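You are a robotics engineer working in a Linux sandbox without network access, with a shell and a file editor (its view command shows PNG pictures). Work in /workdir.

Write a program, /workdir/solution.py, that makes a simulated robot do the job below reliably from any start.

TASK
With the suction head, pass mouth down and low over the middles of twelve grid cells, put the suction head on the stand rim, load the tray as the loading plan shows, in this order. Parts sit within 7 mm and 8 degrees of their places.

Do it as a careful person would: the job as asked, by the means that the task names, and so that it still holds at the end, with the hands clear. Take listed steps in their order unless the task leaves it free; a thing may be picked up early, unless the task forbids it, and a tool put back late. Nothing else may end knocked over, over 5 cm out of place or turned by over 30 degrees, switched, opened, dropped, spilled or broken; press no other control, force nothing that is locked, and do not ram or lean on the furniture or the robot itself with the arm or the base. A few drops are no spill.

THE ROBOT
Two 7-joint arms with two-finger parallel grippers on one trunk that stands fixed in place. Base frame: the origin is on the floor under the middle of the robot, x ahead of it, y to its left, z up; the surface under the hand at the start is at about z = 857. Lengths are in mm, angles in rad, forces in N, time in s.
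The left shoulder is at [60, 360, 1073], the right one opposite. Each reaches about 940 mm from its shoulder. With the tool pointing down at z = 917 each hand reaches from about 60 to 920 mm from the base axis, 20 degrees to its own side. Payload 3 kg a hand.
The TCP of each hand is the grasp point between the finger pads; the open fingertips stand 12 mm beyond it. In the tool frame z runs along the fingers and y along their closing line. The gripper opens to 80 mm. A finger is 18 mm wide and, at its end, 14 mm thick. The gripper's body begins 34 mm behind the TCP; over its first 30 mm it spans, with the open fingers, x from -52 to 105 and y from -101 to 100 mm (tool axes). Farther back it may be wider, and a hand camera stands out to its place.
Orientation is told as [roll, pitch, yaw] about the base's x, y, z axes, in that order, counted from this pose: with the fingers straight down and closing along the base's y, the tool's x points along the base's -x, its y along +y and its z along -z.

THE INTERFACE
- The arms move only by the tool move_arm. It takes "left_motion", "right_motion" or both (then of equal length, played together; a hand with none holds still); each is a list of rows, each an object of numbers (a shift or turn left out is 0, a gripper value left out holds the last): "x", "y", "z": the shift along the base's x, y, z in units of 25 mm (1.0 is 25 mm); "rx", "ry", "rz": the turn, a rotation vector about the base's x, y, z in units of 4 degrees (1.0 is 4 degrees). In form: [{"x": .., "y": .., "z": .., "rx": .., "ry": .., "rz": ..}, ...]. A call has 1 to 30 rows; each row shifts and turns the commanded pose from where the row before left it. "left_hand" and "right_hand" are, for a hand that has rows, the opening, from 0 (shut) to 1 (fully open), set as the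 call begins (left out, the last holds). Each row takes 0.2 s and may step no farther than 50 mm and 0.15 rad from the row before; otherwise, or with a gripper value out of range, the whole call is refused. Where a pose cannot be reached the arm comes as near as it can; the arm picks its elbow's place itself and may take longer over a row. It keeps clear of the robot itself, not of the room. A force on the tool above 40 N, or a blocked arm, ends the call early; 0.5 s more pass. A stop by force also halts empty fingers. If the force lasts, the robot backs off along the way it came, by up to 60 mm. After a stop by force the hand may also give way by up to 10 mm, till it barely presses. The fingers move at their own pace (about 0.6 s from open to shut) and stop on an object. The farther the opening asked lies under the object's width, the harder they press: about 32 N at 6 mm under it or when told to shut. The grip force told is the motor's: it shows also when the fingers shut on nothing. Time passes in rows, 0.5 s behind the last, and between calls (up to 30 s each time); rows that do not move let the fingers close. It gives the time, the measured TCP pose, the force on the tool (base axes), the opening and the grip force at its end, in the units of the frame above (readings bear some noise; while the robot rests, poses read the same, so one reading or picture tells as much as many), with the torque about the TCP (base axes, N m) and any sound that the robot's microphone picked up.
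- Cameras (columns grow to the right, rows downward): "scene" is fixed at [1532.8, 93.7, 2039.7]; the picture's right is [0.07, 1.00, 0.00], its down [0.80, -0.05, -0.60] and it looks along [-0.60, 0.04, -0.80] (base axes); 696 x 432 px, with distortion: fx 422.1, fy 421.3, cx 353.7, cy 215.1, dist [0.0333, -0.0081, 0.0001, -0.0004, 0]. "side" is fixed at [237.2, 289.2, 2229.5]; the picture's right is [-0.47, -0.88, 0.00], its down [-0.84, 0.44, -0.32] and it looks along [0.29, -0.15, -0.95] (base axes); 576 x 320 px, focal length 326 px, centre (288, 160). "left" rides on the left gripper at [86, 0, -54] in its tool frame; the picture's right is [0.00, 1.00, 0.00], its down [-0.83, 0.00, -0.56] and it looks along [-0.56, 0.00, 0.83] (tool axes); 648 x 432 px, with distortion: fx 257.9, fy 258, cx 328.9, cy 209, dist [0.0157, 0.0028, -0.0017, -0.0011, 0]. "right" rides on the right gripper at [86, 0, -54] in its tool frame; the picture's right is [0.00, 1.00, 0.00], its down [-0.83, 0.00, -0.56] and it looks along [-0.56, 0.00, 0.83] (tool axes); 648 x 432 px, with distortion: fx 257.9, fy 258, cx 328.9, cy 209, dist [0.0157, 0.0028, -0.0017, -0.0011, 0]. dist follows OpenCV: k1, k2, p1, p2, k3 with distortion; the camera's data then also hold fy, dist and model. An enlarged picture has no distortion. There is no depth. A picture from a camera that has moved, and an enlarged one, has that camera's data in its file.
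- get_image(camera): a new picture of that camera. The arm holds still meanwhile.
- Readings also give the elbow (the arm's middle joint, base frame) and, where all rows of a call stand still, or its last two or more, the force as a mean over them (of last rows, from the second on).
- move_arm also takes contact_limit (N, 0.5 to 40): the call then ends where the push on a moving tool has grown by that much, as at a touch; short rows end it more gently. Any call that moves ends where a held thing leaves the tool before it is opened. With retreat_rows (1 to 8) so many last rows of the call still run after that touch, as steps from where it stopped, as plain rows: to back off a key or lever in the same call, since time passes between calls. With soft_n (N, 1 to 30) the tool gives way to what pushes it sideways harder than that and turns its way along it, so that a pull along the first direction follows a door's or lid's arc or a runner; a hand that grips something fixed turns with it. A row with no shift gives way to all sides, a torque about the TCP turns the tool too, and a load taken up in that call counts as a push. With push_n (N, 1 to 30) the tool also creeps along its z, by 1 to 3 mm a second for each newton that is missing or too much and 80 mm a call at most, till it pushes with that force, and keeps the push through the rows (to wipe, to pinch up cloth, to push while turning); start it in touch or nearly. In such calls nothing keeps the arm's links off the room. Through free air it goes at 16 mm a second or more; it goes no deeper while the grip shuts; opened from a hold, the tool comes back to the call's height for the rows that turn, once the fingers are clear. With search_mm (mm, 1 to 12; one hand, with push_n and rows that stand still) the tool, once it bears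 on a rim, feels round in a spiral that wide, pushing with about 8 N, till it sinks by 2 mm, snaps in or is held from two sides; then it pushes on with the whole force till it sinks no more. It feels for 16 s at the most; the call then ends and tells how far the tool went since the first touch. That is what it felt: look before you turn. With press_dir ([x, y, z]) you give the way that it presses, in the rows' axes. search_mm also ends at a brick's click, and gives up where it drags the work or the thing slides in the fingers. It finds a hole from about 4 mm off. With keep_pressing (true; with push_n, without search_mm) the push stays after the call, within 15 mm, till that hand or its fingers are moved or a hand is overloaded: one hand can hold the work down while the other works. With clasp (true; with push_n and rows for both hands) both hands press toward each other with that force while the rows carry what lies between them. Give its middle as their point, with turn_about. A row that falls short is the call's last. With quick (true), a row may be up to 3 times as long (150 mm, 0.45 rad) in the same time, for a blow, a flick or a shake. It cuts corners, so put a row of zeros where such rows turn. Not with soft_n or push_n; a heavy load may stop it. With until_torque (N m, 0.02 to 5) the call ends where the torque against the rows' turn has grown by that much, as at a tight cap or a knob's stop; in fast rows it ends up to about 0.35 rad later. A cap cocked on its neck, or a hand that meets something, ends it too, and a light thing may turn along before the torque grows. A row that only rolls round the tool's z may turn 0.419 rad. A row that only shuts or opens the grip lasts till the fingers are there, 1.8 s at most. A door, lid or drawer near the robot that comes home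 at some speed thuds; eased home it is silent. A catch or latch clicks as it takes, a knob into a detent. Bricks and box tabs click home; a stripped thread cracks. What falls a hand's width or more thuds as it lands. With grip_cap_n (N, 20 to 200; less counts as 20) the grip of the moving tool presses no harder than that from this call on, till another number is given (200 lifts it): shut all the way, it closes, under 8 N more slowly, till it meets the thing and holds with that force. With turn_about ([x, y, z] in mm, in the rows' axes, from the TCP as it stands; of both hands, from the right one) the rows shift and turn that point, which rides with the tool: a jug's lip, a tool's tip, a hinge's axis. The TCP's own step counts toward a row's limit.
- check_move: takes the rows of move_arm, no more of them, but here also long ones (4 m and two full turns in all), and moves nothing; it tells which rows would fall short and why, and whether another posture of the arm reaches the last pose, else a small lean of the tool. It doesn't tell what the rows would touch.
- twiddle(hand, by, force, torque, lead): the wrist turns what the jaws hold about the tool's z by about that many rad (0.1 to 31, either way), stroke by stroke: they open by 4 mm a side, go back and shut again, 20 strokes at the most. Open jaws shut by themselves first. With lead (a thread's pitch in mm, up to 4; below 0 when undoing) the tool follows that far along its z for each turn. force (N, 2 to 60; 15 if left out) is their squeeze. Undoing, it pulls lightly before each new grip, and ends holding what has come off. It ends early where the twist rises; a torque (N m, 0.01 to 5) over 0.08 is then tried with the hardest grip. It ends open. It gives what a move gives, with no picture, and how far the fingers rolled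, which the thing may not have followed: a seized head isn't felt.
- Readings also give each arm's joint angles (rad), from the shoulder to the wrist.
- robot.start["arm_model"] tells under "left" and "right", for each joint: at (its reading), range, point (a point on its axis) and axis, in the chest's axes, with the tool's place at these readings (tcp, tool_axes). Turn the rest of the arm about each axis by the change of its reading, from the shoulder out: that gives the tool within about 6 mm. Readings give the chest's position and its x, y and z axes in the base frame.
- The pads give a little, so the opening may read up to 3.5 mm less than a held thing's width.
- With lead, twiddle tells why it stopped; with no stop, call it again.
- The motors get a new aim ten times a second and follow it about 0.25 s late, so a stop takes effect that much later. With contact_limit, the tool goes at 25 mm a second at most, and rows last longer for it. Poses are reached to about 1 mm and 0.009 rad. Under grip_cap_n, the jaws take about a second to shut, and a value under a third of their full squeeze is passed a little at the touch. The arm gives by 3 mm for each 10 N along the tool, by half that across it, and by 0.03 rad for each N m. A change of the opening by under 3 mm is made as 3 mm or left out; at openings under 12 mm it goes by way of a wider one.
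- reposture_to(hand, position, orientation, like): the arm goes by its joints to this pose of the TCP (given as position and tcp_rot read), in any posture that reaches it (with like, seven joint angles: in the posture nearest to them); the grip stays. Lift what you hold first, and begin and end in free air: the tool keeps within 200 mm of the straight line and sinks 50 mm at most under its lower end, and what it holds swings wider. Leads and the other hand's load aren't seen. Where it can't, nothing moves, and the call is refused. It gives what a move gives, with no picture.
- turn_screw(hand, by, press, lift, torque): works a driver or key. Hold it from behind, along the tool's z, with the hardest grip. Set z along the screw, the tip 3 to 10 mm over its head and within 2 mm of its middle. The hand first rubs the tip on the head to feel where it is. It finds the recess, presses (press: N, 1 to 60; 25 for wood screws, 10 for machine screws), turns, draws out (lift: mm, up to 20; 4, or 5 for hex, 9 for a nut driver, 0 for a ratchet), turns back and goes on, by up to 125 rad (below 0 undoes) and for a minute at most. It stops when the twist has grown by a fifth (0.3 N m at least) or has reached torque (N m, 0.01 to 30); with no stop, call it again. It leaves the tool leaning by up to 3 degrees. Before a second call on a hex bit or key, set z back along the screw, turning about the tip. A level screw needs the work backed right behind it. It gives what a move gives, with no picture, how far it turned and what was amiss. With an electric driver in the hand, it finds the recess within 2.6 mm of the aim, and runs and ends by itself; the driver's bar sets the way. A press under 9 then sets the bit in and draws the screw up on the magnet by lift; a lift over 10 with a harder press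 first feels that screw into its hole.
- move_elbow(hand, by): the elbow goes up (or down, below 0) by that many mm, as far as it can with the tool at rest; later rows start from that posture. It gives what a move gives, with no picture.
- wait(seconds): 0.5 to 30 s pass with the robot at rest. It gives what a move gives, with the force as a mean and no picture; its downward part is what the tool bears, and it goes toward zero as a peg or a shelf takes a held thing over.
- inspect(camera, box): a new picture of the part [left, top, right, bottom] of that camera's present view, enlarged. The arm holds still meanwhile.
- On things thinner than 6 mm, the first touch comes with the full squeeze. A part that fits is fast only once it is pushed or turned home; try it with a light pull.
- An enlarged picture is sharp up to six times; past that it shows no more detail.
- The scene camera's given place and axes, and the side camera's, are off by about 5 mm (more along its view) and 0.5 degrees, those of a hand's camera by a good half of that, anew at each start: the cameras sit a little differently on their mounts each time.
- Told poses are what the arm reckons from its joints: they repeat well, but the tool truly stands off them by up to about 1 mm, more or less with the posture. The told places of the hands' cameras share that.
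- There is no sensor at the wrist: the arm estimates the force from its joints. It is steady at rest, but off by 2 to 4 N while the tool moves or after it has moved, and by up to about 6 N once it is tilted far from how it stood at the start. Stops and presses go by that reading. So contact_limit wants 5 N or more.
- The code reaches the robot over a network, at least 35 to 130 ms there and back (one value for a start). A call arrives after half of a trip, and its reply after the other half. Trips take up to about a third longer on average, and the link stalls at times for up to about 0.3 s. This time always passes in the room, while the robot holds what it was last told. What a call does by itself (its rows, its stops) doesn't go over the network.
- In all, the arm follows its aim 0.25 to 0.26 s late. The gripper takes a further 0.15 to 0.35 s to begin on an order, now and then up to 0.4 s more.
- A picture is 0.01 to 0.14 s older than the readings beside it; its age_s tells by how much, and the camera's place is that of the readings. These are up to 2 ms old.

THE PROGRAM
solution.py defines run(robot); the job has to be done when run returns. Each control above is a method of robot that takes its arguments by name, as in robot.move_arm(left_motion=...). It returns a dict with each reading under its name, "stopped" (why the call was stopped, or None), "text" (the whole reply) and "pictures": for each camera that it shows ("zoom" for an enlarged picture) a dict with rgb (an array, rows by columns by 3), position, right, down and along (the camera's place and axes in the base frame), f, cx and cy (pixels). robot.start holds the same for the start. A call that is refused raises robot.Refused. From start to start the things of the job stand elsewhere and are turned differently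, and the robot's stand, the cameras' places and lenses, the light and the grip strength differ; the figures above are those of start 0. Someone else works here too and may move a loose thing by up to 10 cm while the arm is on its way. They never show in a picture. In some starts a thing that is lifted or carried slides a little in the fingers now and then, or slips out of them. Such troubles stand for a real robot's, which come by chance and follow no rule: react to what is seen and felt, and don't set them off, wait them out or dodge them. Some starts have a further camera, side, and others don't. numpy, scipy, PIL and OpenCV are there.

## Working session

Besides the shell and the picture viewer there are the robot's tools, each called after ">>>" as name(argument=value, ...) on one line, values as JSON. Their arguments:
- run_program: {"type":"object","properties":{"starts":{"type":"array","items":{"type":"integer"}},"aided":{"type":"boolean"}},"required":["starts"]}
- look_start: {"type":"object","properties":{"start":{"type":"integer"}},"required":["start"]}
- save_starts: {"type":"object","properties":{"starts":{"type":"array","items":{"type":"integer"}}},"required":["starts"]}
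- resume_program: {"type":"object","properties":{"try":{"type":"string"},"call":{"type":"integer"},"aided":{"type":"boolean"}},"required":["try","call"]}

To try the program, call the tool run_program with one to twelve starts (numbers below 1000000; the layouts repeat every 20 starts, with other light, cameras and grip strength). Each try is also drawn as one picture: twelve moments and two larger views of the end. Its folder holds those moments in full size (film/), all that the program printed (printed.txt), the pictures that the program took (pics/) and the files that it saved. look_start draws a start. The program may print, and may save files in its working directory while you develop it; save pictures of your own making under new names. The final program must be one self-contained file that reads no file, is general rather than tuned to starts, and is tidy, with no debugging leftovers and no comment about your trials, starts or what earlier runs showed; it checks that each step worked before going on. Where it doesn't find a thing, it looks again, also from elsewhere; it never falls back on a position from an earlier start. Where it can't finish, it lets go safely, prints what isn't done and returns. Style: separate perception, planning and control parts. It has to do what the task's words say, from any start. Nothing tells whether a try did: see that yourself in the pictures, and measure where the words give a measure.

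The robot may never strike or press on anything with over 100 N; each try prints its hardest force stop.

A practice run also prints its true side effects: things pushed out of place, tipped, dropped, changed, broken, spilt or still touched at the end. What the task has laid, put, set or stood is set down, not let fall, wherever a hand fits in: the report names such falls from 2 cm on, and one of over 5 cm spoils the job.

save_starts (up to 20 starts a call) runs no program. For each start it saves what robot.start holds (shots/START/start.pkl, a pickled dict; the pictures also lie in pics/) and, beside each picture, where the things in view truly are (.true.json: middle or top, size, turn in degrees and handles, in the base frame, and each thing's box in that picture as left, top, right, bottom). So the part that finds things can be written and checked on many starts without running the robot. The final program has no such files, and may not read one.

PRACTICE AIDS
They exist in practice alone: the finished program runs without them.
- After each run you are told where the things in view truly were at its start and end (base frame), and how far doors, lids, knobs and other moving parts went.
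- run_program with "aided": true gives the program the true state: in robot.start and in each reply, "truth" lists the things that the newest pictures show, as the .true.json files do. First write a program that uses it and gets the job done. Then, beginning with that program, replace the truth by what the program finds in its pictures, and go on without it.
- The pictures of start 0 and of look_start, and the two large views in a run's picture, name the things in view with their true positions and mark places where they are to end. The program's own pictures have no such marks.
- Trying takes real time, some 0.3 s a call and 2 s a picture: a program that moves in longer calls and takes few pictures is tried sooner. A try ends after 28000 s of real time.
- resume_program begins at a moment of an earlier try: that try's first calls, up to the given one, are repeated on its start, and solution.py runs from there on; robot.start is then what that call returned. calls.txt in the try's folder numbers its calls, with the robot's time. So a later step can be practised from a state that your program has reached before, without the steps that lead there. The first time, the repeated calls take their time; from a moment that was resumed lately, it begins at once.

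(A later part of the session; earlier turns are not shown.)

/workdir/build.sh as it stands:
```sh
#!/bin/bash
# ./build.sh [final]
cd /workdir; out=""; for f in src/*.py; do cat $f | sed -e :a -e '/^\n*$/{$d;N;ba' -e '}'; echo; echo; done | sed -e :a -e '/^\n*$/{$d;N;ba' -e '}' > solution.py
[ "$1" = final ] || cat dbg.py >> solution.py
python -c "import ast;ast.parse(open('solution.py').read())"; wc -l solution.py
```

```bash
cd /workdir && cat src/i_arm.py; sed -n 1,260p src/j_job.py
```

```text
# =============================================================================
# Control: one arm
# =============================================================================

class Dropped(Trouble):
    """The held part has left the fingers; part tells where it last was."""

    def __init__(self, arm, part):
        super().__init__(f"the {part.kind} slipped out")
        self.arm, self.part = arm, part


class Arm:
    ROW_TURN = 0.12

    def __init__(self, robot, name):
        self.robot, self.name = robot, name
        start = robot.start
        shoulder = start["chest position"] + start["arm_model"][name]["point"][0] @ np.array(start["chest axes"])
        self.limb = Limb(1 if name == "left" else -1, shoulder)
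        self.mount = np.zeros(6)
        self.tray = None             # where this arm's own readings put the tray
        self.held = None             # the held part, in the tool frame
        self.bias = np.zeros(3)      # from the told tool point to the one in the camera's data
        self.note(start, self.limb.side * np.pi)

    def note(self, reading, azimuth):
        self.reading = reading
        self.gap = reading[f"{self.name}_finger_gap"]
        axes = Rotation.from_euler("xyz", reading[f"{self.name}_tcp_rot"]).as_matrix() * vec(-1, 1, -1)
        self.set_pose(reading[f"{self.name}_position"] + self.bias, axes, azimuth)

    def set_pose(self, point, axes, near_azimuth):
        turned = bearing(np.cross(UP, axes[:, 1])) - near_azimuth
        azimuth = near_azimuth + (turned + np.pi) % (2 * np.pi) - np.pi
        self.axes = axes
        self.pose = Pose(point, azimuth, np.arctan2(axes[:, 2] @ level(azimuth), -axes[2, 2]))

    def view_of(self, picture):
        view = View(picture, self.mount, self.gap, self.tray)
        self.bias = self.bias + view.tool_point - self.pose.point
        self.set_pose(view.tool_point, view.tool_axes, self.pose.azimuth)
        return view

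    def look(self):
        return self.view_of(self.robot.get_image(camera=self.name)["pictures"][self.name])

    def look_closer(self, view, points):
        """An enlarged picture of the part of the view that shows these points."""
        pixels = view.project(points)
        size = vec(*view.rgb.shape[1::-1])
        half = size * np.clip(((np.ptp(pixels, axis=0) + 16) / size).max(), 1 / 6, 1) / 2
        middle = np.clip((pixels.min(0) + pixels.max(0)) / 2, half, size - half)
        box = [int(edge) for edge in np.r_[middle - half, middle + half]]
        return self.view_of(self.robot.inspect(camera=self.name, box=box)["pictures"]["zoom"])

    def send(self, rows, azimuth, **options):
        """Plays rows; tells whether they ran to their end."""
        reply = self.robot.move_arm(**{f"{self.name}_motion": rows}, **options)
        self.note(reply, azimuth)
        if self.held and ("left the tool" in str(reply["stopped"]) or self.gap < self.held.shape.grip_width - 7):
            lost, self.held = self.held, None
            raise Dropped(self, lost.in_room(self.pose.point, self.axes))
        return not reply["stopped"]

    def follow(self, path, step=45.0, **options):
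        """Follows rows of (x, y, z, tilt, azimuth) at step mm a row, easing in and out."""
        path = np.r_[[np.r_[self.pose.point, self.pose.tilt, self.pose.azimuth]], path]
        moves = np.diff(path, axis=0)
        way = np.r_[0, np.cumsum(np.maximum(length(moves[:, :3]) / step, length(moves[:, 3:]) / self.ROW_TURN) + 1e-6)]
        cuts = np.linspace(0, way[-1], int(way[-1] / 22) + 2)
        for begin, end in zip(cuts, cuts[1:]):
            count = int(end - begin) + 3
            pace = np.minimum(np.minimum(np.arange(count), np.arange(count)[::-1]) * 0.4 + 0.3, 1)
            stations = interpolate(begin + (end - begin) * np.cumsum(pace) / pace.sum(), way, path)
            points = np.r_[[self.pose.point], stations[:, :3]]
            axes = np.r_[[self.axes], tool_axes(stations[:, 4], stations[:, 3])]
            turns = Rotation.from_matrix(axes[1:] @ np.swapaxes(axes[:-1], 1, 2)).as_rotvec(degrees=True)
            rows = [dict(zip(("x", "y", "z", "rx", "ry", "rz"), row))
                    for row in np.c_[np.diff(points, axis=0) / 25, turns / 4].tolist()]
            if not self.send(rows + [{}] * (2 if end == cuts[-1] else 0), stations[:, 4].mean(), **options):
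                return False
            if length(self.pose.point - points[-1]) > 12:
                return False
        return True

    def go(self, pose, step=45.0, **options):
        return self.follow([np.r_[pose.point, pose.tilt, pose.azimuth]], step, **options)

    def run_path(self, path, step=45.0):
        """Follows a path through free air; tells whether it got to its end."""
        if not self.follow(path, step):
            return False
        return length(self.pose.point - path[-1, :3]) < 2.5 or self.follow(path[-1:], step)

    @property
    def twisted(self):
        """Whether the elbow or the wrist has wandered so far round that a joint may come to its limit."""
        angles = self.reading[f"{self.name}_joint angles"]
        return abs(angles[2]) > 0.95 or abs(angles[4]) > 1.55

    def untwist(self, pose):
        """Goes to the pose by the joints, in a posture with the elbow up."""
        angles = Rotation.from_matrix(pose.axes * vec(-1, 1, -1)).as_euler("xyz")
        with suppress(self.robot.Refused):
            self.note(self.robot.reposture_to(hand=self.name, position=(pose.point - self.bias).tolist(),
                                              orientation=angles.tolist(), like=self.limb.easy_joints(pose).tolist()),
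                      pose.azimuth)

    def open_to(self, gap):
        self.held = None
        self.send([{}] * 4, self.pose.azimuth, **{f"{self.name}_hand": float(min(gap / FULL_GAP, 1))})

    def shut(self):
        self.send([{}] * 6, self.pose.azimuth, **{f"{self.name}_hand": 0.0})

# =============================================================================
# Control: looking about
# =============================================================================

class Astray(Trouble):
    """A part is not where it was last seen."""

    def __init__(self, part):
        super().__init__(f"the {part.kind} is not where it was")
        self.part = part


class Lookout:
    """Both arms, and what their cameras have found."""

    def __init__(self, robot):
        self.robot = robot
        self.arms = [Arm(robot, name) for name in ("left", "right")]
        self.tray = None
        self.parts = []
        self.parked = set()

    def others(self, part):
        return [other for other in self.parts if other is not part]

    def nearest_arms(self, point):
        return sorted(self.arms, key=lambda arm: length(point - arm.limb.shoulder))

    def move(self, arm, pose):
        path = plan_travel(arm.limb, self.tray, self.parts, arm.pose, pose, arm.gap)
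        return path is not None and arm.run_path(path)

    def straighten(self, arm, goal):
        """Gives an arm that has wound itself up an easy posture again, high over the tray."""
        stretch = plan_stretch(arm.limb, self.tray, goal)
        for pose in (stretch, Pose(stretch.point, arm.limb.azimuth(stretch.point, 0), 0.8)):
            if self.move(arm, pose) or length((arm.pose.point - stretch.point) * vec(1, 1, 2.5)) < 250:
                arm.untwist(stretch)
                return

    def reach(self, arm, pose):
        for _ in range(2):
            if arm.twisted and self.tray:
                self.straighten(arm, pose)
            arrived = self.move(arm, pose)
            if not arm.twisted:
                break
        return arrived

    def travel(self, arm, pose):
        """Moves an empty hand, with the other arm out of its way; tells whether it got there."""
        if plan_travel(arm.limb, self.tray, self.parts, arm.pose, pose, arm.gap) is None:
            return False
        for other in self.arms:
            if other is not arm:
                self.park(other)
        self.parked.discard(arm)
        return self.reach(arm, pose)

    def park(self, arm):
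        point = arm.limb.shoulder + vec(390, arm.limb.side * 240, 110)
        poses = [Pose(point, arm.limb.azimuth(point, swing), 0.15) for swing in (np.clip(arm.limb.swing(arm.pose), 0.3, 4), 2.2)]
        if arm not in self.parked and not (self.move(arm, poses[0]) or any(self.reach(arm, pose) for pose in poses)):
            raise Trouble(f"no clear way for the {arm.name} hand")
        self.parked.add(arm)

    def view_from(self, arm, eye, swing=0.0):
        """A picture from the eye, or from as near to it as the arm gets."""
        outward = (eye - arm.limb.shoulder) * vec(1, 1, 0)
        for reach in np.arange(np.clip(length(outward), 380, 870 - 75 * swing), 300, -50):
            nearer = eye + unit(outward) * (reach - length(outward))
            for pose in plan_views(arm.limb, self.tray, self.parts, nearer, swing=swing)[:1]:
                if self.travel(arm, pose):
                    if arm.gap < FULL_GAP - 2:
                        arm.open_to(FULL_GAP)
                    return arm.look()
        return arm.look()

    def find_tray(self):
        views = []
        for arm in self.arms:
            picture = self.robot.start["pictures"][arm.name]
            arm.mount = rough_mount(arm.view_of(picture))
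            views.append(arm.view_of(picture))
        self.tray = find_tray(views)
        for ahead, aside in ((750, 130), (650, -60), (750, 330)):
            if self.tray is None:
                views = [self.view_from(arm, vec(ahead, arm.limb.side * aside, 1250)) for arm in self.arms]
                self.tray = find_tray(views)
        if self.tray is None:
            raise Trouble("the tray was not found")

    def calibrate(self, arm):
        """Finds how this arm's camera sits on its mount; gives the views taken for that."""
        views = []
        for shift in (0, 35):
            for eye, swing in (((-170, -65, 330), 3.0), ((-130, -130, 260), 1.3), ((-80, -60, 230), 0.0)):
                views.append(self.view_from(arm, self.tray.world(vec(*eye) + shift), swing))
            if fit := calibrate(views, arm.mount, self.tray):
                arm.mount, arm.tray = fit
                self.tray = arm.tray
                for view in views:
                    view.mount(arm.mount)
                return views
        raise Trouble(f"the {arm.name} camera does not show the tray as it should")

    def read_plan(self):
        board = self.tray.world(BOARD_MIDDLE)
        arm = self.nearest_arms(board)[0]
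        for place in ((-130, 450, 320), (-200, 520, 360), (-90, 390, 280), (-260, 400, 330)):
            point = self.tray.world(vec(*place))
            if self.travel(arm, Pose(point, bearing(board - point) + np.pi, -0.7)):
                corners = BOARD_MIDDLE + lattice(*BOARD_BOX.reshape(3, 2)) @ BOARD_AXES.T
                closer = arm.look_closer(arm.look(), self.tray.world(corners))
                if plan := read_plan(closer):
                    return plan
        raise Trouble("the loading plan could not be read")

    def look_over(self, arm, area, height, swing):
        """Views from spread over an area, taken along a winding line."""
        xs, ys = (np.linspace(low, high, 2 * max(2, round((high - low) / 210)) + 1)[1::2]
                  for low, high in (area[:2], area[2:]))
        eyes = [vec(x, y, height) for row, x in enumerate(xs) for y in ys[::(-1) ** row]]
        return [self.view_from(arm, self.tray.world(eye), swing) for eye in eyes]

    def examine(self, part):
        """Looks at a part from two sides, close by; gives it as (score, part)."""
        arm = self.nearest_arms(part.middle)[0]
        inward = unit((arm.limb.shoulder - part.middle) * vec(1, 1, 0))
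        return remeasure([self.view_from(arm, part.middle + back * inward + aside * np.cross(UP, inward) + 175 * UP)
                          for back, aside in ((65, 50), (10, -55))], part)

    def search(self, kinds, areas):
        """Looks over one area after the other till it has found new parts of these kinds."""
        before, views = list(self.parts), {arm: [] for arm in self.arms}

        def all_found():
            return not Counter(kinds) - Counter(part.kind for part in self.parts if part not in before)

        for k, area in enumerate(areas):
            area = overlap(area, STATION_AREA)
            arm = self.nearest_arms(self.tray.world(vec(np.mean(area[:2]), np.mean(area[2:]), 0)))[0]
            views[arm] += self.look_over(arm, area, 310 + 30 * (k % 2), 1.2 * (k % 2))
            doubtful = []
            for lean, worth_a_look in ((0, SURE + 0.05), (np.pi / 2, CERTAIN), (0.5, CERTAIN), (1.0, LIKELY)):
                for merit, part in find_parts(views[arm], kinds[0], arm.tray, area, lean, self.parts):
                    in_well = inside(self.tray.local(part.middle), WELL_AREA)
                    if merit > (CERTAIN if lean else SURE) and not in_well:
                        self.parts.append(part)
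                    else:
                        doubtful.append((merit, part))
                doubtful.sort(key=lambda pair: -pair[0])
                for _ in range(4):
                    if doubtful and doubtful[0][0] > worth_a_look and not all_found():
                        self.verify(doubtful.pop(0)[1], SURE + 0.04 - 0.015 * k)
                if all_found():
                    return

    def verify(self, guess, bar):
        """Takes a doubtful find for real if it stands up to a closer look."""
        if apart(guess, self.parts):
            merit, part = self.examine(guess)
            if merit > bar and could_be(self.tray, part) and apart(part, self.parts):
                self.parts.append(part)

    def review(self, arm, part):
        """Measures a part anew, and makes sure that those round it are still in their places."""
        view = arm.look()
        for other in [part] + self.others(part):
            if other is part or (length(other.top - part.top) < 170 and in_plain_view(view, other)):
                fit = refind(view, other)
                if fit is None:
                    raise Astray(other)
                if other is part:
                    part.move_to(fit)


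# =============================================================================
# Control: handling parts
# =============================================================================

class Handler(Lookout):
    TOUCH, CARRY_STEP = 8.0, 30.0

    def __init__(self, robot):
        super().__init__(robot)
        self.last_grip = None
        self.failed_grips = []

    def rise(self, arm, by):
        way = way_out(arm.limb, self.tray, arm.pose.point, arm.axes)
        arm.go(arm.pose.shifted(by * way), self.CARRY_STEP)

    def pick(self, arm, part, grip):
        """Takes the part and lifts it clear."""
        offset = grip.pose.point - part.top

        def aim(distance):
            return np.r_[part.top + offset + distance * grip.way_out, grip.pose.tilt, grip.pose.azimuth]

        hover = grip.pose.shifted(HOVER * grip.way_out)
        self.last_grip = grip
        if not self.travel(arm, hover):
            raise Trouble(f"no clear way to the {part.kind}")
        arm.open_to(grip.opening)
        try:
            self.review(arm, part)
            arm.follow([aim(40), aim(0)], contact_limit=self.TOUCH)
            self.review(arm, part)
            if 1.2 < length(aim(0)[:3] - arm.pose.point) < 8:
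                arm.follow([aim(0)], contact_limit=self.TOUCH)
            if length(aim(0)[:3] - arm.pose.point) < (10 if part.lean > 1 else 4):
                arm.shut()
            if abs(arm.gap - part.shape.grip_width + 0.5) > 3.5:
                self.failed_grips.append(grip.pose)
                arm.open_to(grip.opening)
                raise Astray(part)
        except Astray:
            arm.go(arm.pose.shifted((hover.point - arm.pose.point) @ grip.way_out * grip.way_out), self.CARRY_STEP)
            raise
        if part.axis @ arm.axes @ grip.held.axis < 0:
            part.move_to(Part(part.kind, part.foot, -part.axis))
        arm.held = squeezed(part.in_tool(arm.pose.point, arm.axes))
        way = part.axis if part.bottom < self.tray.centre[2] - 10 and part.lean < 0.9 else UP
        height = carry_height(arm.tray, [], part.middle[None], part.shape.radius)[0]
        lift = way / way[2] * max(height - part.bottom, 10) if grip.way_out[2] == 1 else HOVER * grip.way_out
        arm.go(arm.pose.shifted(lift), 15)
        self.check_hold(arm)

    def check_hold(self, arm):
        """Measures how the held part sits in the fingers; gives the view with the part masked."""
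        view = arm.look()
        fit = refind_held(view, arm.held)
        arm.held = fit.in_tool(arm.pose.point, arm.axes)
        view.hide_part(fit)
        return view

    def check_tray(self, arm, view, part=None):
        others = self.others(part)
        inmates = [other for other in others if inside(arm.tray.local(other.middle), GRID_AREA)]
        for other in inmates:
            view.hide_part(other)
        filled = [cell for cell in NEST_CELLS if any(length(other.foot - arm.tray.seat(cell)) < 35 for other in inmates)]
        tray, share = measure_tray([view], arm.tray, filled)
        if share > 0.35:
            arm.tray = self.tray = tray

    def carry(self, arm, part, goal):
        path = plan_carry(arm.limb, arm.tray, self.others(part), arm.held, arm.pose, goal)
        if not arm.run_path(path, self.CARRY_STEP):
            raise Trouble(f"the {arm.name} arm was held up on its way")

    def over(self, arm, spot, azimuth, tilt=None):
        """The pose that rests the held part, upright unless a tilt is given, on the spot."""
        tilt = hold_of(arm.held) if tilt is None else tilt
        return Pose(holding(arm.held, spot, azimuth, tilt), azimuth, tilt)

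    def lower(self, arm, pose):
        """Comes over the pose, then goes straight down to it or till something is touched."""
        arm.go(replace(pose, point=at_height(pose.point, max(arm.pose.point[2], pose.point[2]))), 15)
```

```bash
cd /workdir && sed -n 261,520p src/j_job.py; cat dbg.py
```

```text
        return arm.go(pose, contact_limit=self.TOUCH)

    def release(self, arm, part, spot):
        """Lets the part go where it rests, backs off and sees how it stands."""
        resting = arm.held.in_room(arm.pose.point, arm.axes)
        part.move_to(Part(part.kind, spot + part.shape.height * UP, UP) if resting.lean < 0.3 else resting)
        arm.open_to(release_gap(part))
        arm.go(arm.pose.shifted(20 * UP), 10)
        inward = unit((arm.limb.shoulder - arm.pose.point) * vec(1, 1, 0))
        arm.go(arm.pose.shifted(45 * UP + 12 * inward), self.CARRY_STEP)
        fit = refind(arm.look(), part)
        if fit is None:
            merit, fit = self.examine(part)
            if merit < SURE:
                raise Astray(part)
        part.move_to(fit)

    def set_down(self, arm, part, placing):
        if placing.cost >= BLOCKED:
            raise Trouble(f"no place for the {part.kind}")
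        tilt = None if abs(placing.pose.tilt - hold_of(arm.held)) < 0.01 else placing.pose.tilt
        self.carry(arm, part, placing.pose)
        self.check_hold(arm)
        self.lower(arm, self.over(arm, placing.spot - 4 * UP, placing.pose.azimuth, tilt))
        self.release(arm, part, placing.spot)

    def insert(self, arm, part, cell, azimuth):
        """Stands the held part in a cell, as deep as the fingers can follow it."""
        short = -50 * level(azimuth)
        for ahead, aside in ((0, 0), (0, 0), (2, 0), (-2, 0), (0, 2), (0, -2)):
            self.carry(arm, part, self.over(arm, arm.tray.seat(cell) + short, azimuth))
            self.check_tray(arm, self.check_hold(arm), part)
            aim = arm.tray.seat(cell) + ahead * level(azimuth) + aside * level(azimuth + np.pi / 2)
            pose = self.over(arm, aim, azimuth)
            untouched = self.lower(arm, replace(pose, point=at_height(pose.point, max(pose.point[2], arm.tray.centre[2] + 16.5))))
            self.check_hold(arm)
            inside_cell = arm.held.in_room(arm.pose.point, arm.axes)
            off = inside_cell.foot - arm.tray.seat(cell)
            if length(off[:2]) < 4.5 and off[2] < (9 if untouched else 6.5) and inside_cell.lean < 0.1:
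                self.release(arm, part, arm.tray.seat(cell))
                return
            self.rise(arm, arm.tray.centre[2] + 26 - inside_cell.bottom)
        raise Trouble(f"the {part.kind} does not go into its cell")

    def grip_for(self, part, cost_of_use):
        """The arm and the grip that serve a use best, or None."""
        choices = [(arm, best_grip(grips(arm.limb, self.tray, self.others(part), part, self.failed_grips),
                                   lambda grip: cost_of_use(arm, grip)))
                   for arm in self.arms if length(part.top - arm.limb.shoulder) < 970]
        return min((choice for choice in choices if choice[1]), key=lambda choice: choice[1].cost, default=None)

    def spare_placing(self, arm, part, held, tilt=None):
        others = self.others(part)
        return plan_placing(arm.limb, self.tray, others, held, spare_spots(self.tray, others), tilt)

    def put_aside(self, arm, part):
        """Sets the held part down on the bare bench, upright if the hold allows it."""
        placing = self.spare_placing(arm, part, arm.held)
        if placing.cost >= BLOCKED:
            placing = self.spare_placing(arm, part, arm.held, arm.pose.tilt)
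        self.set_down(arm, part, placing)

    def fetch(self, part, cost_of_use):
        """Gets the part into a hand and a hold fit for a use, if need be by way of the bench.
        A fallen part is stood up there first, as it cannot be taken precisely enough."""
        for _ in range(4):
            standing = part.lean < 0.3
            choice = (standing and self.grip_for(part, lambda arm, grip: cost_of_use(arm, grip.held))
                      or self.grip_for(part, lambda arm, grip: self.spare_placing(arm, part, grip.held).cost)
                      or self.grip_for(part, lambda arm, grip: self.spare_placing(arm, part, grip.held, grip.pose.tilt).cost))
            if choice is None:
                break
            arm, grip = choice
            self.pick(arm, part, grip)
            if standing and cost_of_use(arm, arm.held) < BLOCKED:
                return arm
            self.put_aside(arm, part)
        raise Trouble(f"no hand gets a good grip on the {part.kind}")

    def let_go(self, part):
        """Leaves no hand holding the part."""
        for arm in self.arms:
            if arm.held:
                try:
                    self.put_aside(arm, part)
                except Trouble:
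                    if arm.held:
                        arm.go(arm.pose.shifted(-130 * UP), contact_limit=self.TOUCH)
                        part.move_to(arm.held.in_room(arm.pose.point, arm.axes))
                        arm.open_to(release_gap(part))
                        self.rise(arm, HOVER)


# =============================================================================
# Control: the job
# =============================================================================

class Job(Handler):
    def __init__(self, robot):
        super().__init__(robot)
        self.plan = {}
        self.swept = False
        self.head_rests = False
        self.loaded = {}

    def missing(self, shape):
        """The kinds of the parts of this shape that are needed and not found."""
        lacking = Counter([*self.plan.values(), "suction head"]) - Counter(part.kind for part in self.parts)
        return [kind for kind in lacking.elements() if SHAPES[kind] is shape]

    def find_missing(self, shapes):
        for shape in shapes:
            if kinds := self.missing(shape):
                self.search(kinds, [widened(HOME_AREAS[shape], margin) for margin in (0, 110, 280)])

    def survey(self):
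        self.find_tray()
        for arm, shapes in zip(self.arms, ([BLANK], [BUSH, HEAD])):
            self.calibrate(arm)
            self.plan = self.plan or self.read_plan()
            self.find_missing(shapes)

    def attempt(self, step, part):
        """Does a step with a part. Where a part goes astray or slips out, looks for it."""
        self.last_grip = None
        try:
            step(part)
        except Dropped as slip:
            print(slip)
            part.move_to(slip.part)
            self.rise(slip.arm, 70)
            self.forget(part)
        except Astray as astray:
            print(astray)
            self.forget(astray.part)
        except (Trouble, self.robot.Refused) as trouble:
            print(trouble)
            self.failed_grips += [self.last_grip.pose] if self.last_grip else []
            self.let_go(part)

    def forget(self, part):
        """Gives up a part's place and looks for it round there, far and wide if it is needed."""
        self.parts.remove(part)
        self.loaded = {cell: other for cell, other in self.loaded.items() if other is not part}
        self.head_rests &= part.shape is not HEAD
        x, y, _ = self.tray.local(part.middle)
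        areas = [widened((x, x, y, y), margin) for margin in (125, 235, 400)] + [HOME_AREAS[part.shape]]
        self.search([part.kind], areas if part.kind in self.missing(part.shape) else areas[:1])

    def sweep_and_rest(self, head):
        def rest(arm, held):
            return plan_placing(arm.limb, self.tray, self.others(head), held, rim_spots(self.tray, self.others(head)))

        if self.swept:
            arm = self.fetch(head, lambda arm, held: rest(arm, held).cost)
        else:
            arm = self.fetch(head, lambda arm, held: sweep_cost(arm.limb, self.tray, self.others(head), held))
            self.sweep(arm, head)
        self.set_down(arm, head, rest(arm, arm.held))
        self.head_rests = self.on_rim(arm, head)

    def on_rim(self, arm, head):
        return head.lean < 0.14 and any(inside(arm.tray.local(head.foot), area, 25) for area in RIM_AREAS)

    def sweep(self, arm, head):
        stops = plan_sweep(arm.limb, arm.tray, self.others(head), arm.held)
        passed = 0
        for k, (cell, azimuth) in enumerate(stops):
            pose = self.over(arm, arm.tray.middles([cell])[0] + SWEEP_HEIGHT * UP, azimuth)
            if k == 0:
                self.carry(arm, head, pose)
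            arm.go(pose, 20)
            self.check_tray(arm, self.check_hold(arm), head)
            mouth = arm.held.in_room(arm.pose.point, arm.axes)
            off = mouth.foot - arm.tray.middles([cell])[0]
            passed += length(off[:2]) < 6 and off[2] < SWEEP_HEIGHT + 4 and mouth.lean < 0.15
        self.swept = passed >= SWEEP_COUNT
        if not self.swept:
            raise Trouble(f"the head passed well over only {passed} cells")

    def seated(self, arm, part, cell):
        off = part.top - arm.tray.seat(cell) - part.shape.height * UP
        return length(off[:2]) < 4.5 and abs(off[2]) < 6

    def load_cell(self, part, cell):
        def placing(arm, held):
            return plan_placing(arm.limb, arm.tray, self.others(part), held, arm.tray.seat(cell)[None])

        arm = self.fetch(part, lambda arm, held: placing(arm, held).cost if 0.1 < hold_of(held) < 0.92 else BLOCKED)
        self.insert(arm, part, cell, placing(arm, arm.held).pose.azimuth)
        if self.seated(arm, part, cell):
            self.loaded[cell] = part

    def next_move(self, tries):
        """The cell to fill next and the part for it; strays in the tray come first."""
        moves = [(not inside(self.tray.local(part.middle), WELL_AREA), tries[cell], -cell[0] - cell[1] / 4,
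                  length(part.top - self.tray.seat(cell)) + 200 * tries[part], cell, part)
                 for cell, kind in self.plan.items() if cell not in self.loaded and tries[cell] < 10
                 for part in self.parts if part.kind == kind and part not in self.loaded.values()]
        return min(moves, key=lambda move: move[:4])[4:] if moves else None

    def audit(self):
        """Looks once more at all that has been put down, and takes back what is not in its place."""
        arm = self.nearest_arms(self.tray.world(vec(0, -65, 0)))[0]
        views = self.look_over(arm, (-260, 140, -300, 100), 250, 0)
        cells = {part: cell for cell, part in self.loaded.items()}

        def in_place(merit, fit):
            return merit > SURE and (self.seated(arm, fit, cells[part]) if part in cells else self.on_rim(arm, fit))

        for part in [part for part in self.parts if part in cells or part.shape is HEAD]:
            if not (in_place(*remeasure(views, part)) or in_place(*self.examine(part))):
                self.forget(part)

    def work(self):
        self.survey()
        tries = Counter()
        for _ in range(4):
            self.find_missing([HEAD, BLANK, BUSH])
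            for _ in range(8):
                heads = [part for part in self.parts if part.shape is HEAD]
                if heads and not self.head_rests:
                    self.attempt(self.sweep_and_rest, heads[-1])
            if self.head_rests:
                while move := self.next_move(tries):
                    cell, part = move
                    tries.update(move)
                    self.attempt(lambda part: self.load_cell(part, cell), part)
                self.audit()
            if not self.undone():
                return

    def undone(self):
        steps = [] if self.swept else [f"passing the suction head over {SWEEP_COUNT} cells"]
        steps += [] if self.head_rests else ["putting the suction head on the rim"]
        steps += [] if self.plan else ["loading the tray"]
        return steps + [f"{kind} in row {row + 1}, column {column + 1}"
                        for (row, column), kind in self.plan.items() if (row, column) not in self.loaded]


def run(robot):
    job = Job(robot)
    try:
        job.work()
    except (Trouble, robot.Refused) as trouble:
        print(f"stopped: {trouble}")
    for arm in job.arms:
        with suppress(Trouble, robot.Refused):
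            job.park(arm)
    print("not done: " + "; ".join(job.undone()) if job.undone() else "done")


# ---------------------------------------------------------------- development trace
import pickle, time
np.set_printoptions(precision=1, suppress=True, linewidth=220)
LOG, VIEWS = [], []
def say(*a):
    LOG.append(' '.join(str(x) for x in a))
_run = run
class Rec:
    def __init__(s, robot):
        s.r = robot; s.start = robot.start; s.Refused = robot.Refused; s.n = 0; s.truth = None; s.t = 0
    def __getattr__(s, name):
        f = getattr(s.r, name)
        def g(**k):
            r = f(**k); s.n += 1; s.last = r
            if name in ('get_image', 'inspect'): s.truth = r.get('truth')
            else: s.t = r.get('time_s', s.t)
            if r.get('stopped'): say(f'  #{s.n} STOP', str(r['stopped'])[:130])
            for line in str(r.get('text', '')).split('\n'):
                if name == 'move_arm' and ('reach' in line or 'short' in line or ('sound' in line.lower())): say(f'  #{s.n} TEXT', line[:140])
            return r
        return g
def err(part):
    T = RB.truth
    if not T: return ''
    T = [t for t in (T['things'] if isinstance(T, dict) else T) if 'centre' in t]
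    t = min(T, key=lambda t: length(np.array(t['centre']) - part.middle))
    return f"err{part.middle - t['centre']} true tilt {t.get('tilt')}"
def desc(p): return f'{p.kind[:5]} top{p.top} lean {np.degrees(p.lean):.0f}'
def wrap(cls, name, before=None, after=None):
    f = getattr(cls, name) if isinstance(cls, type) else cls[name]
    def g(*a, **k):
        if before: before(*a, **k)
        r = f(*a, **k)
        if after: after(r, *a, **k)
        return r
    if isinstance(cls, type): setattr(cls, name, g)
    else: cls[name] = g
def _view(v, arm, picture):
    VIEWS.append(dict(n=RB.n, arm=arm.name, gap=arm.gap, mount=arm.mount.copy(), tray=arm.tray and arm.tray.numbers, held=arm.held and (arm.held.kind, arm.held.top, arm.held.axis),
                      parts=[(p.kind, p.top, p.axis) for p in JOB[0].parts], truth=RB.truth, q=arm.reading[arm.name + '_joint angles'], elbow=arm.reading[arm.name + '_elbow']))
JOB = []
wrap(Lookout, '__init__', lambda s, r: JOB.append(s))
wrap(Arm, 'view_of', None, _view)
wrap(Lookout, 'calibrate', None, lambda r, s, arm: say(f'#{RB.n} cal {arm.name} {arm.mount} tray {arm.tray.numbers}'))
wrap(Lookout, 'read_plan', None, lambda r, s: say('plan', ' '.join(f'{c[0]}{c[1]}{k[:2]}' for c, k in r.items())))
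wrap(globals(), 'find_parts', None, lambda r, views, kind, tray, area, lean, known: say(f'#{RB.n} find {kind[:5]} {np.round(area)} lean {lean:.2f}:', '; '.join(f'{desc(p)} s{m:.2f}' for m, p in r)))
wrap(Lookout, 'examine', None, lambda r, s, part: say(f'  #{RB.n} EXAMINE {desc(r[1])} s{r[0]:.2f} {err(r[1])}'))
wrap(globals(), 'remeasure', None, lambda r, views, part: say(f'  #{RB.n} remeasure {desc(r[1])} s{r[0]:.2f} {err(r[1])}'))
Q = lambda arm: np.array(arm.reading[arm.name + '_joint angles'])
wrap(Arm, 'untwist', lambda arm, pose: say(f'  #{RB.n} untwist {arm.name} from {Q(arm)}'), lambda r, arm, pose: say(f'      to {Q(arm)} off {length(arm.pose.point - pose.point):.0f}'))
wrap(Handler, 'pick', lambda s, arm, part, grip: say(f'#{RB.n} t{RB.t:.0f} PICK {arm.name} {desc(part)} tilt {grip.pose.tilt:.2f} swing {arm.limb.swing(grip.pose):.1f} hold {hold_of(grip.held):.2f} cost {grip.cost:.1f}'))
wrap(globals(), 'refind', None, lambda r, view, part, *a: r is None and say(f'  #{RB.n} refind failed {desc(part)} s{scores([view], [part])[0]:.2f}'))
wrap(Lookout, 'review', None, lambda r, s, arm, part: say(f'  #{RB.n} review {desc(part)} {err(part)}'))
def _hold(v, s, arm):
    p = arm.held.in_room(arm.pose.point, arm.axes); v2 = v.clear; v.mask_hand(); sc = scores([v], [p])[0]; v.clear = v2
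    say(f'  #{RB.n} hold {hold_of(arm.held):.2f} side {np.degrees(arm.held.axis[1]):.1f} top{arm.held.top} s{sc:.2f} gap {arm.gap:.1f} foot{arm.tray.local(p.foot)} lean {np.degrees(p.lean):.0f} q3 {arm.reading[arm.name + "_joint angles"][2]:.1f} {err(p)}')
wrap(Handler, 'check_hold', None, _hold)
wrap(globals(), 'measure_tray', None, lambda r, views, tray, filled=None, **k: filled is not None and say(f'      tray change {r[0].numbers - tray.numbers} share {r[1]:.2f}'))
wrap(Handler, 'insert', lambda s, arm, part, cell, az: say(f'  #{RB.n} INSERT {cell} seat{arm.tray.local(arm.tray.seat(cell))}'))
wrap(Handler, 'set_down', lambda s, arm, part, pl: say(f'  #{RB.n} SET at {pl.spot} tilt {pl.pose.tilt:.2f}'))
wrap(Handler, 'release', None, lambda r, s, arm, part, spot: say(f'  #{RB.n} released off{part.top - spot - part.shape.height * UP} lean {np.degrees(part.lean):.0f} {err(part)}'))
DROPS = 0
if DROPS:
    _carry, _survey, dropped = Handler.carry, Job.survey, Counter()
    def survey(s):
        _survey(s); s.swept = s.head_rests = True; s.rng = np.random.default_rng(int(s.tray.centre[0] * 1000) % 9973)
    def carry(s, arm, part, goal):
        last = dropped['last']; dropped['last'] = 0
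        if part.shape is HEAD or last == len(s.loaded) + 1 or abs(goal.tilt - arm.pose.tilt) > 0.3:
            dropped['last'] = last; return _carry(s, arm, part, goal)
        dropped['last'] = len(s.loaded) + 1
        path = plan_carry(arm.limb, arm.tray, s.others(part), arm.held, arm.pose, goal)
        k = int(len(path) * s.rng.uniform(0.35, 0.93)); arm.follow(path[:k], s.CARRY_STEP)
        held, arm.held = arm.held, None
        step = unit((path[min(k + 2, len(path) - 1)] - path[k - 1])[:3] * vec(1, 1, 0)) * 1.1
        arm.send([dict(x=-step[0], y=-step[1])] * 2 + [{}], arm.pose.azimuth)
        arm.send([dict(x=step[0], y=step[1])] * 3, arm.pose.azimuth, **{f'{arm.name}_hand': (held.shape.grip_width + 12) / 80})
        say(f'#{RB.n} TEST DROP at {arm.tray.local(arm.pose.point)}')
        raise Dropped(arm, held.in_room(arm.pose.point, arm.axes))
    Handler.carry, Job.survey, Job.audit = carry, survey, lambda s: None
_print = print
def print(*a):
    say(f'#{RB.n} !!', *a); _print(f'#{RB.n}', *a)
def run(robot):
    global RB
    RB = Rec(robot); t0 = time.process_time()
    try:
        _run(RB)
    except Exception:
        import traceback; print(traceback.format_exc()[-900:])
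    finally:
        say(f'end t{RB.t:.0f} calls {RB.n} cpu {time.process_time() - t0:.0f}')
        open('log.txt', 'w').write('\n'.join(LOG)); pickle.dump(VIEWS, open('views.pkl', 'wb'))
```

```bash
cd /workdir && ./build.sh && (timeout 500 python mock.py 0 18 > /tmp/m1.txt 2>&1 & timeout 500 python mock.py 10 16 > /tmp/m2.txt 2>&1; wait); tail -n 12 /tmp/m1.txt | cut -c1-200; tail -n 12 /tmp/m2.txt | cut -c1-200; cat mock2.py
```

```text
1998 solution.py
0 12 OK Rsu0.60/0 Rbu0.85/4 Rbu0.50/1 Rbu0.70/3 Lal0.50/0 Lal0.50/0 Lal0.50/1 Lal0.50/1 Lbr0.50/1 Lal0.50/0 Lal0.50/1 Lbr0.55/2 29s
18 12 OK Rsu0.50/0 Rbu0.50/0 Rbu0.50/0 Rbu0.50/0 Ral0.80/2 Lal0.50/0 Ral0.50/1 Ral0.50/0 Lal0.75/2 Lbr0.80/2 Lal0.85/3 Lal1.00/6 Lal0.50/0 Lbr0.50/1 43s
10 12 OK Lsu0.85/3 Rbu0.50/0 Lbu0.75/2 Rbu0.70/2 Rbu0.80/3 Lal0.50/0 Lal0.50/1 Lal0.50/0 Lal0.50/1 Lbr0.50/0 Lal0.50/0 Lal0.50/1 Lbr0.70/2 35s
16 12 OK Rsu0.50/0 Rbu0.75/2 Rbu0.50/1 Rbu0.55/1 Lal0.50/0 Lal0.50/1 Lal0.50/1 Lal0.50/1 Lbr0.55/3 Lal0.50/0 Lal0.50/1 Lbr0.90/8 [no clear way for the brass blank] Rbr0.50/1 32s
from mock import *
import mock
def single(tray,parts,part):
    m=Mock(tray,parts); mock.print=lambda *a:m.notes.append('['+str(a[0])[:22]+']'); fails=0
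    if part.shape is HEAD:
        for _ in range(5):
            if not m.head_rests: m.attempt(m.sweep_and_rest,part)
        ok=m.head_rests
    else:
        cell={'bush':(3,3),'brass blank':(0,1)}.get(part.kind,(0,3))
        for _ in range(5):
            if not m.loaded: m.attempt(lambda p:m.load_cell(p,cell),part)
        ok=bool(m.loaded)
    return ok,' '.join(m.notes)[:200]
if __name__=='__main__':
  mode=sys.argv[1]; rng=np.random.default_rng(int(sys.argv[2]))
  for i in range(int(sys.argv[3])):
    k=int(rng.integers(20)); tray,parts=layout(k); t0=time.time()
    head=[p for p in parts if p.shape is HEAD][0]
    if mode=='head':
        part=head; a=rng.uniform(0,6.28); xy=vec(rng.uniform(-260,120),rng.uniform(-290,120))
        if i==0: k=4; tray,parts=layout(4); part=[p for p in parts if p.shape is HEAD][0]; part.top,part.axis=vec(793.4,10.3,864.4),unit(vec(.04,.99,-.12)); xy=vec(-9,-170); a=1.55
        else: part.axis=level(np.array(a)); part.top=tray.world(np.r_[xy,ground(xy,15)+28.3])+30*part.axis
    else:
        head.top,head.axis=tray.world(HEAD_REST+60*UP),UP
        part=[p for p in parts if p.shape is not HEAD][rng.integers(11)]; a=0
        while True:
            xy=tray.local(part.top)[:2]+rng.uniform(-100,100,2)
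            if mode=='lie' and i%2: xy=vec(rng.uniform(-330,110),rng.uniform(-320,330))
            if any(inside(xy,A,18) for A in BENCH_AREAS+RIM_AREAS+((WELL_AREA,) if mode=='lie' else ())) and not any(inside(xy,b,-35 if mode=='lie' else -20) and b[4]<10 for b in FURNITURE) and all(length(tray.local(p.top)[:2]-xy)>(55 if mode=='lie' else 45) for p in parts if p is not part): break
        if mode=='move': part.top=tray.world(np.r_[xy,ground(xy)+part.shape.height])
        else: a=rng.uniform(0,6.28); part.axis=level(np.array(a)); part.top=tray.world(np.r_[xy,ground(xy,12)+17.5])+30*part.axis
        if rng.random()<0.5 and mode=='lie': parts=[p for p in parts if p is part or rng.random()<.5]
    ok,notes=single(tray,parts,part); print('ok  ' if ok else 'FAIL',k,part.kind[:3],xy.round(),round(a,1),notes,f'{time.time()-t0:.0f}s',flush=True)
```

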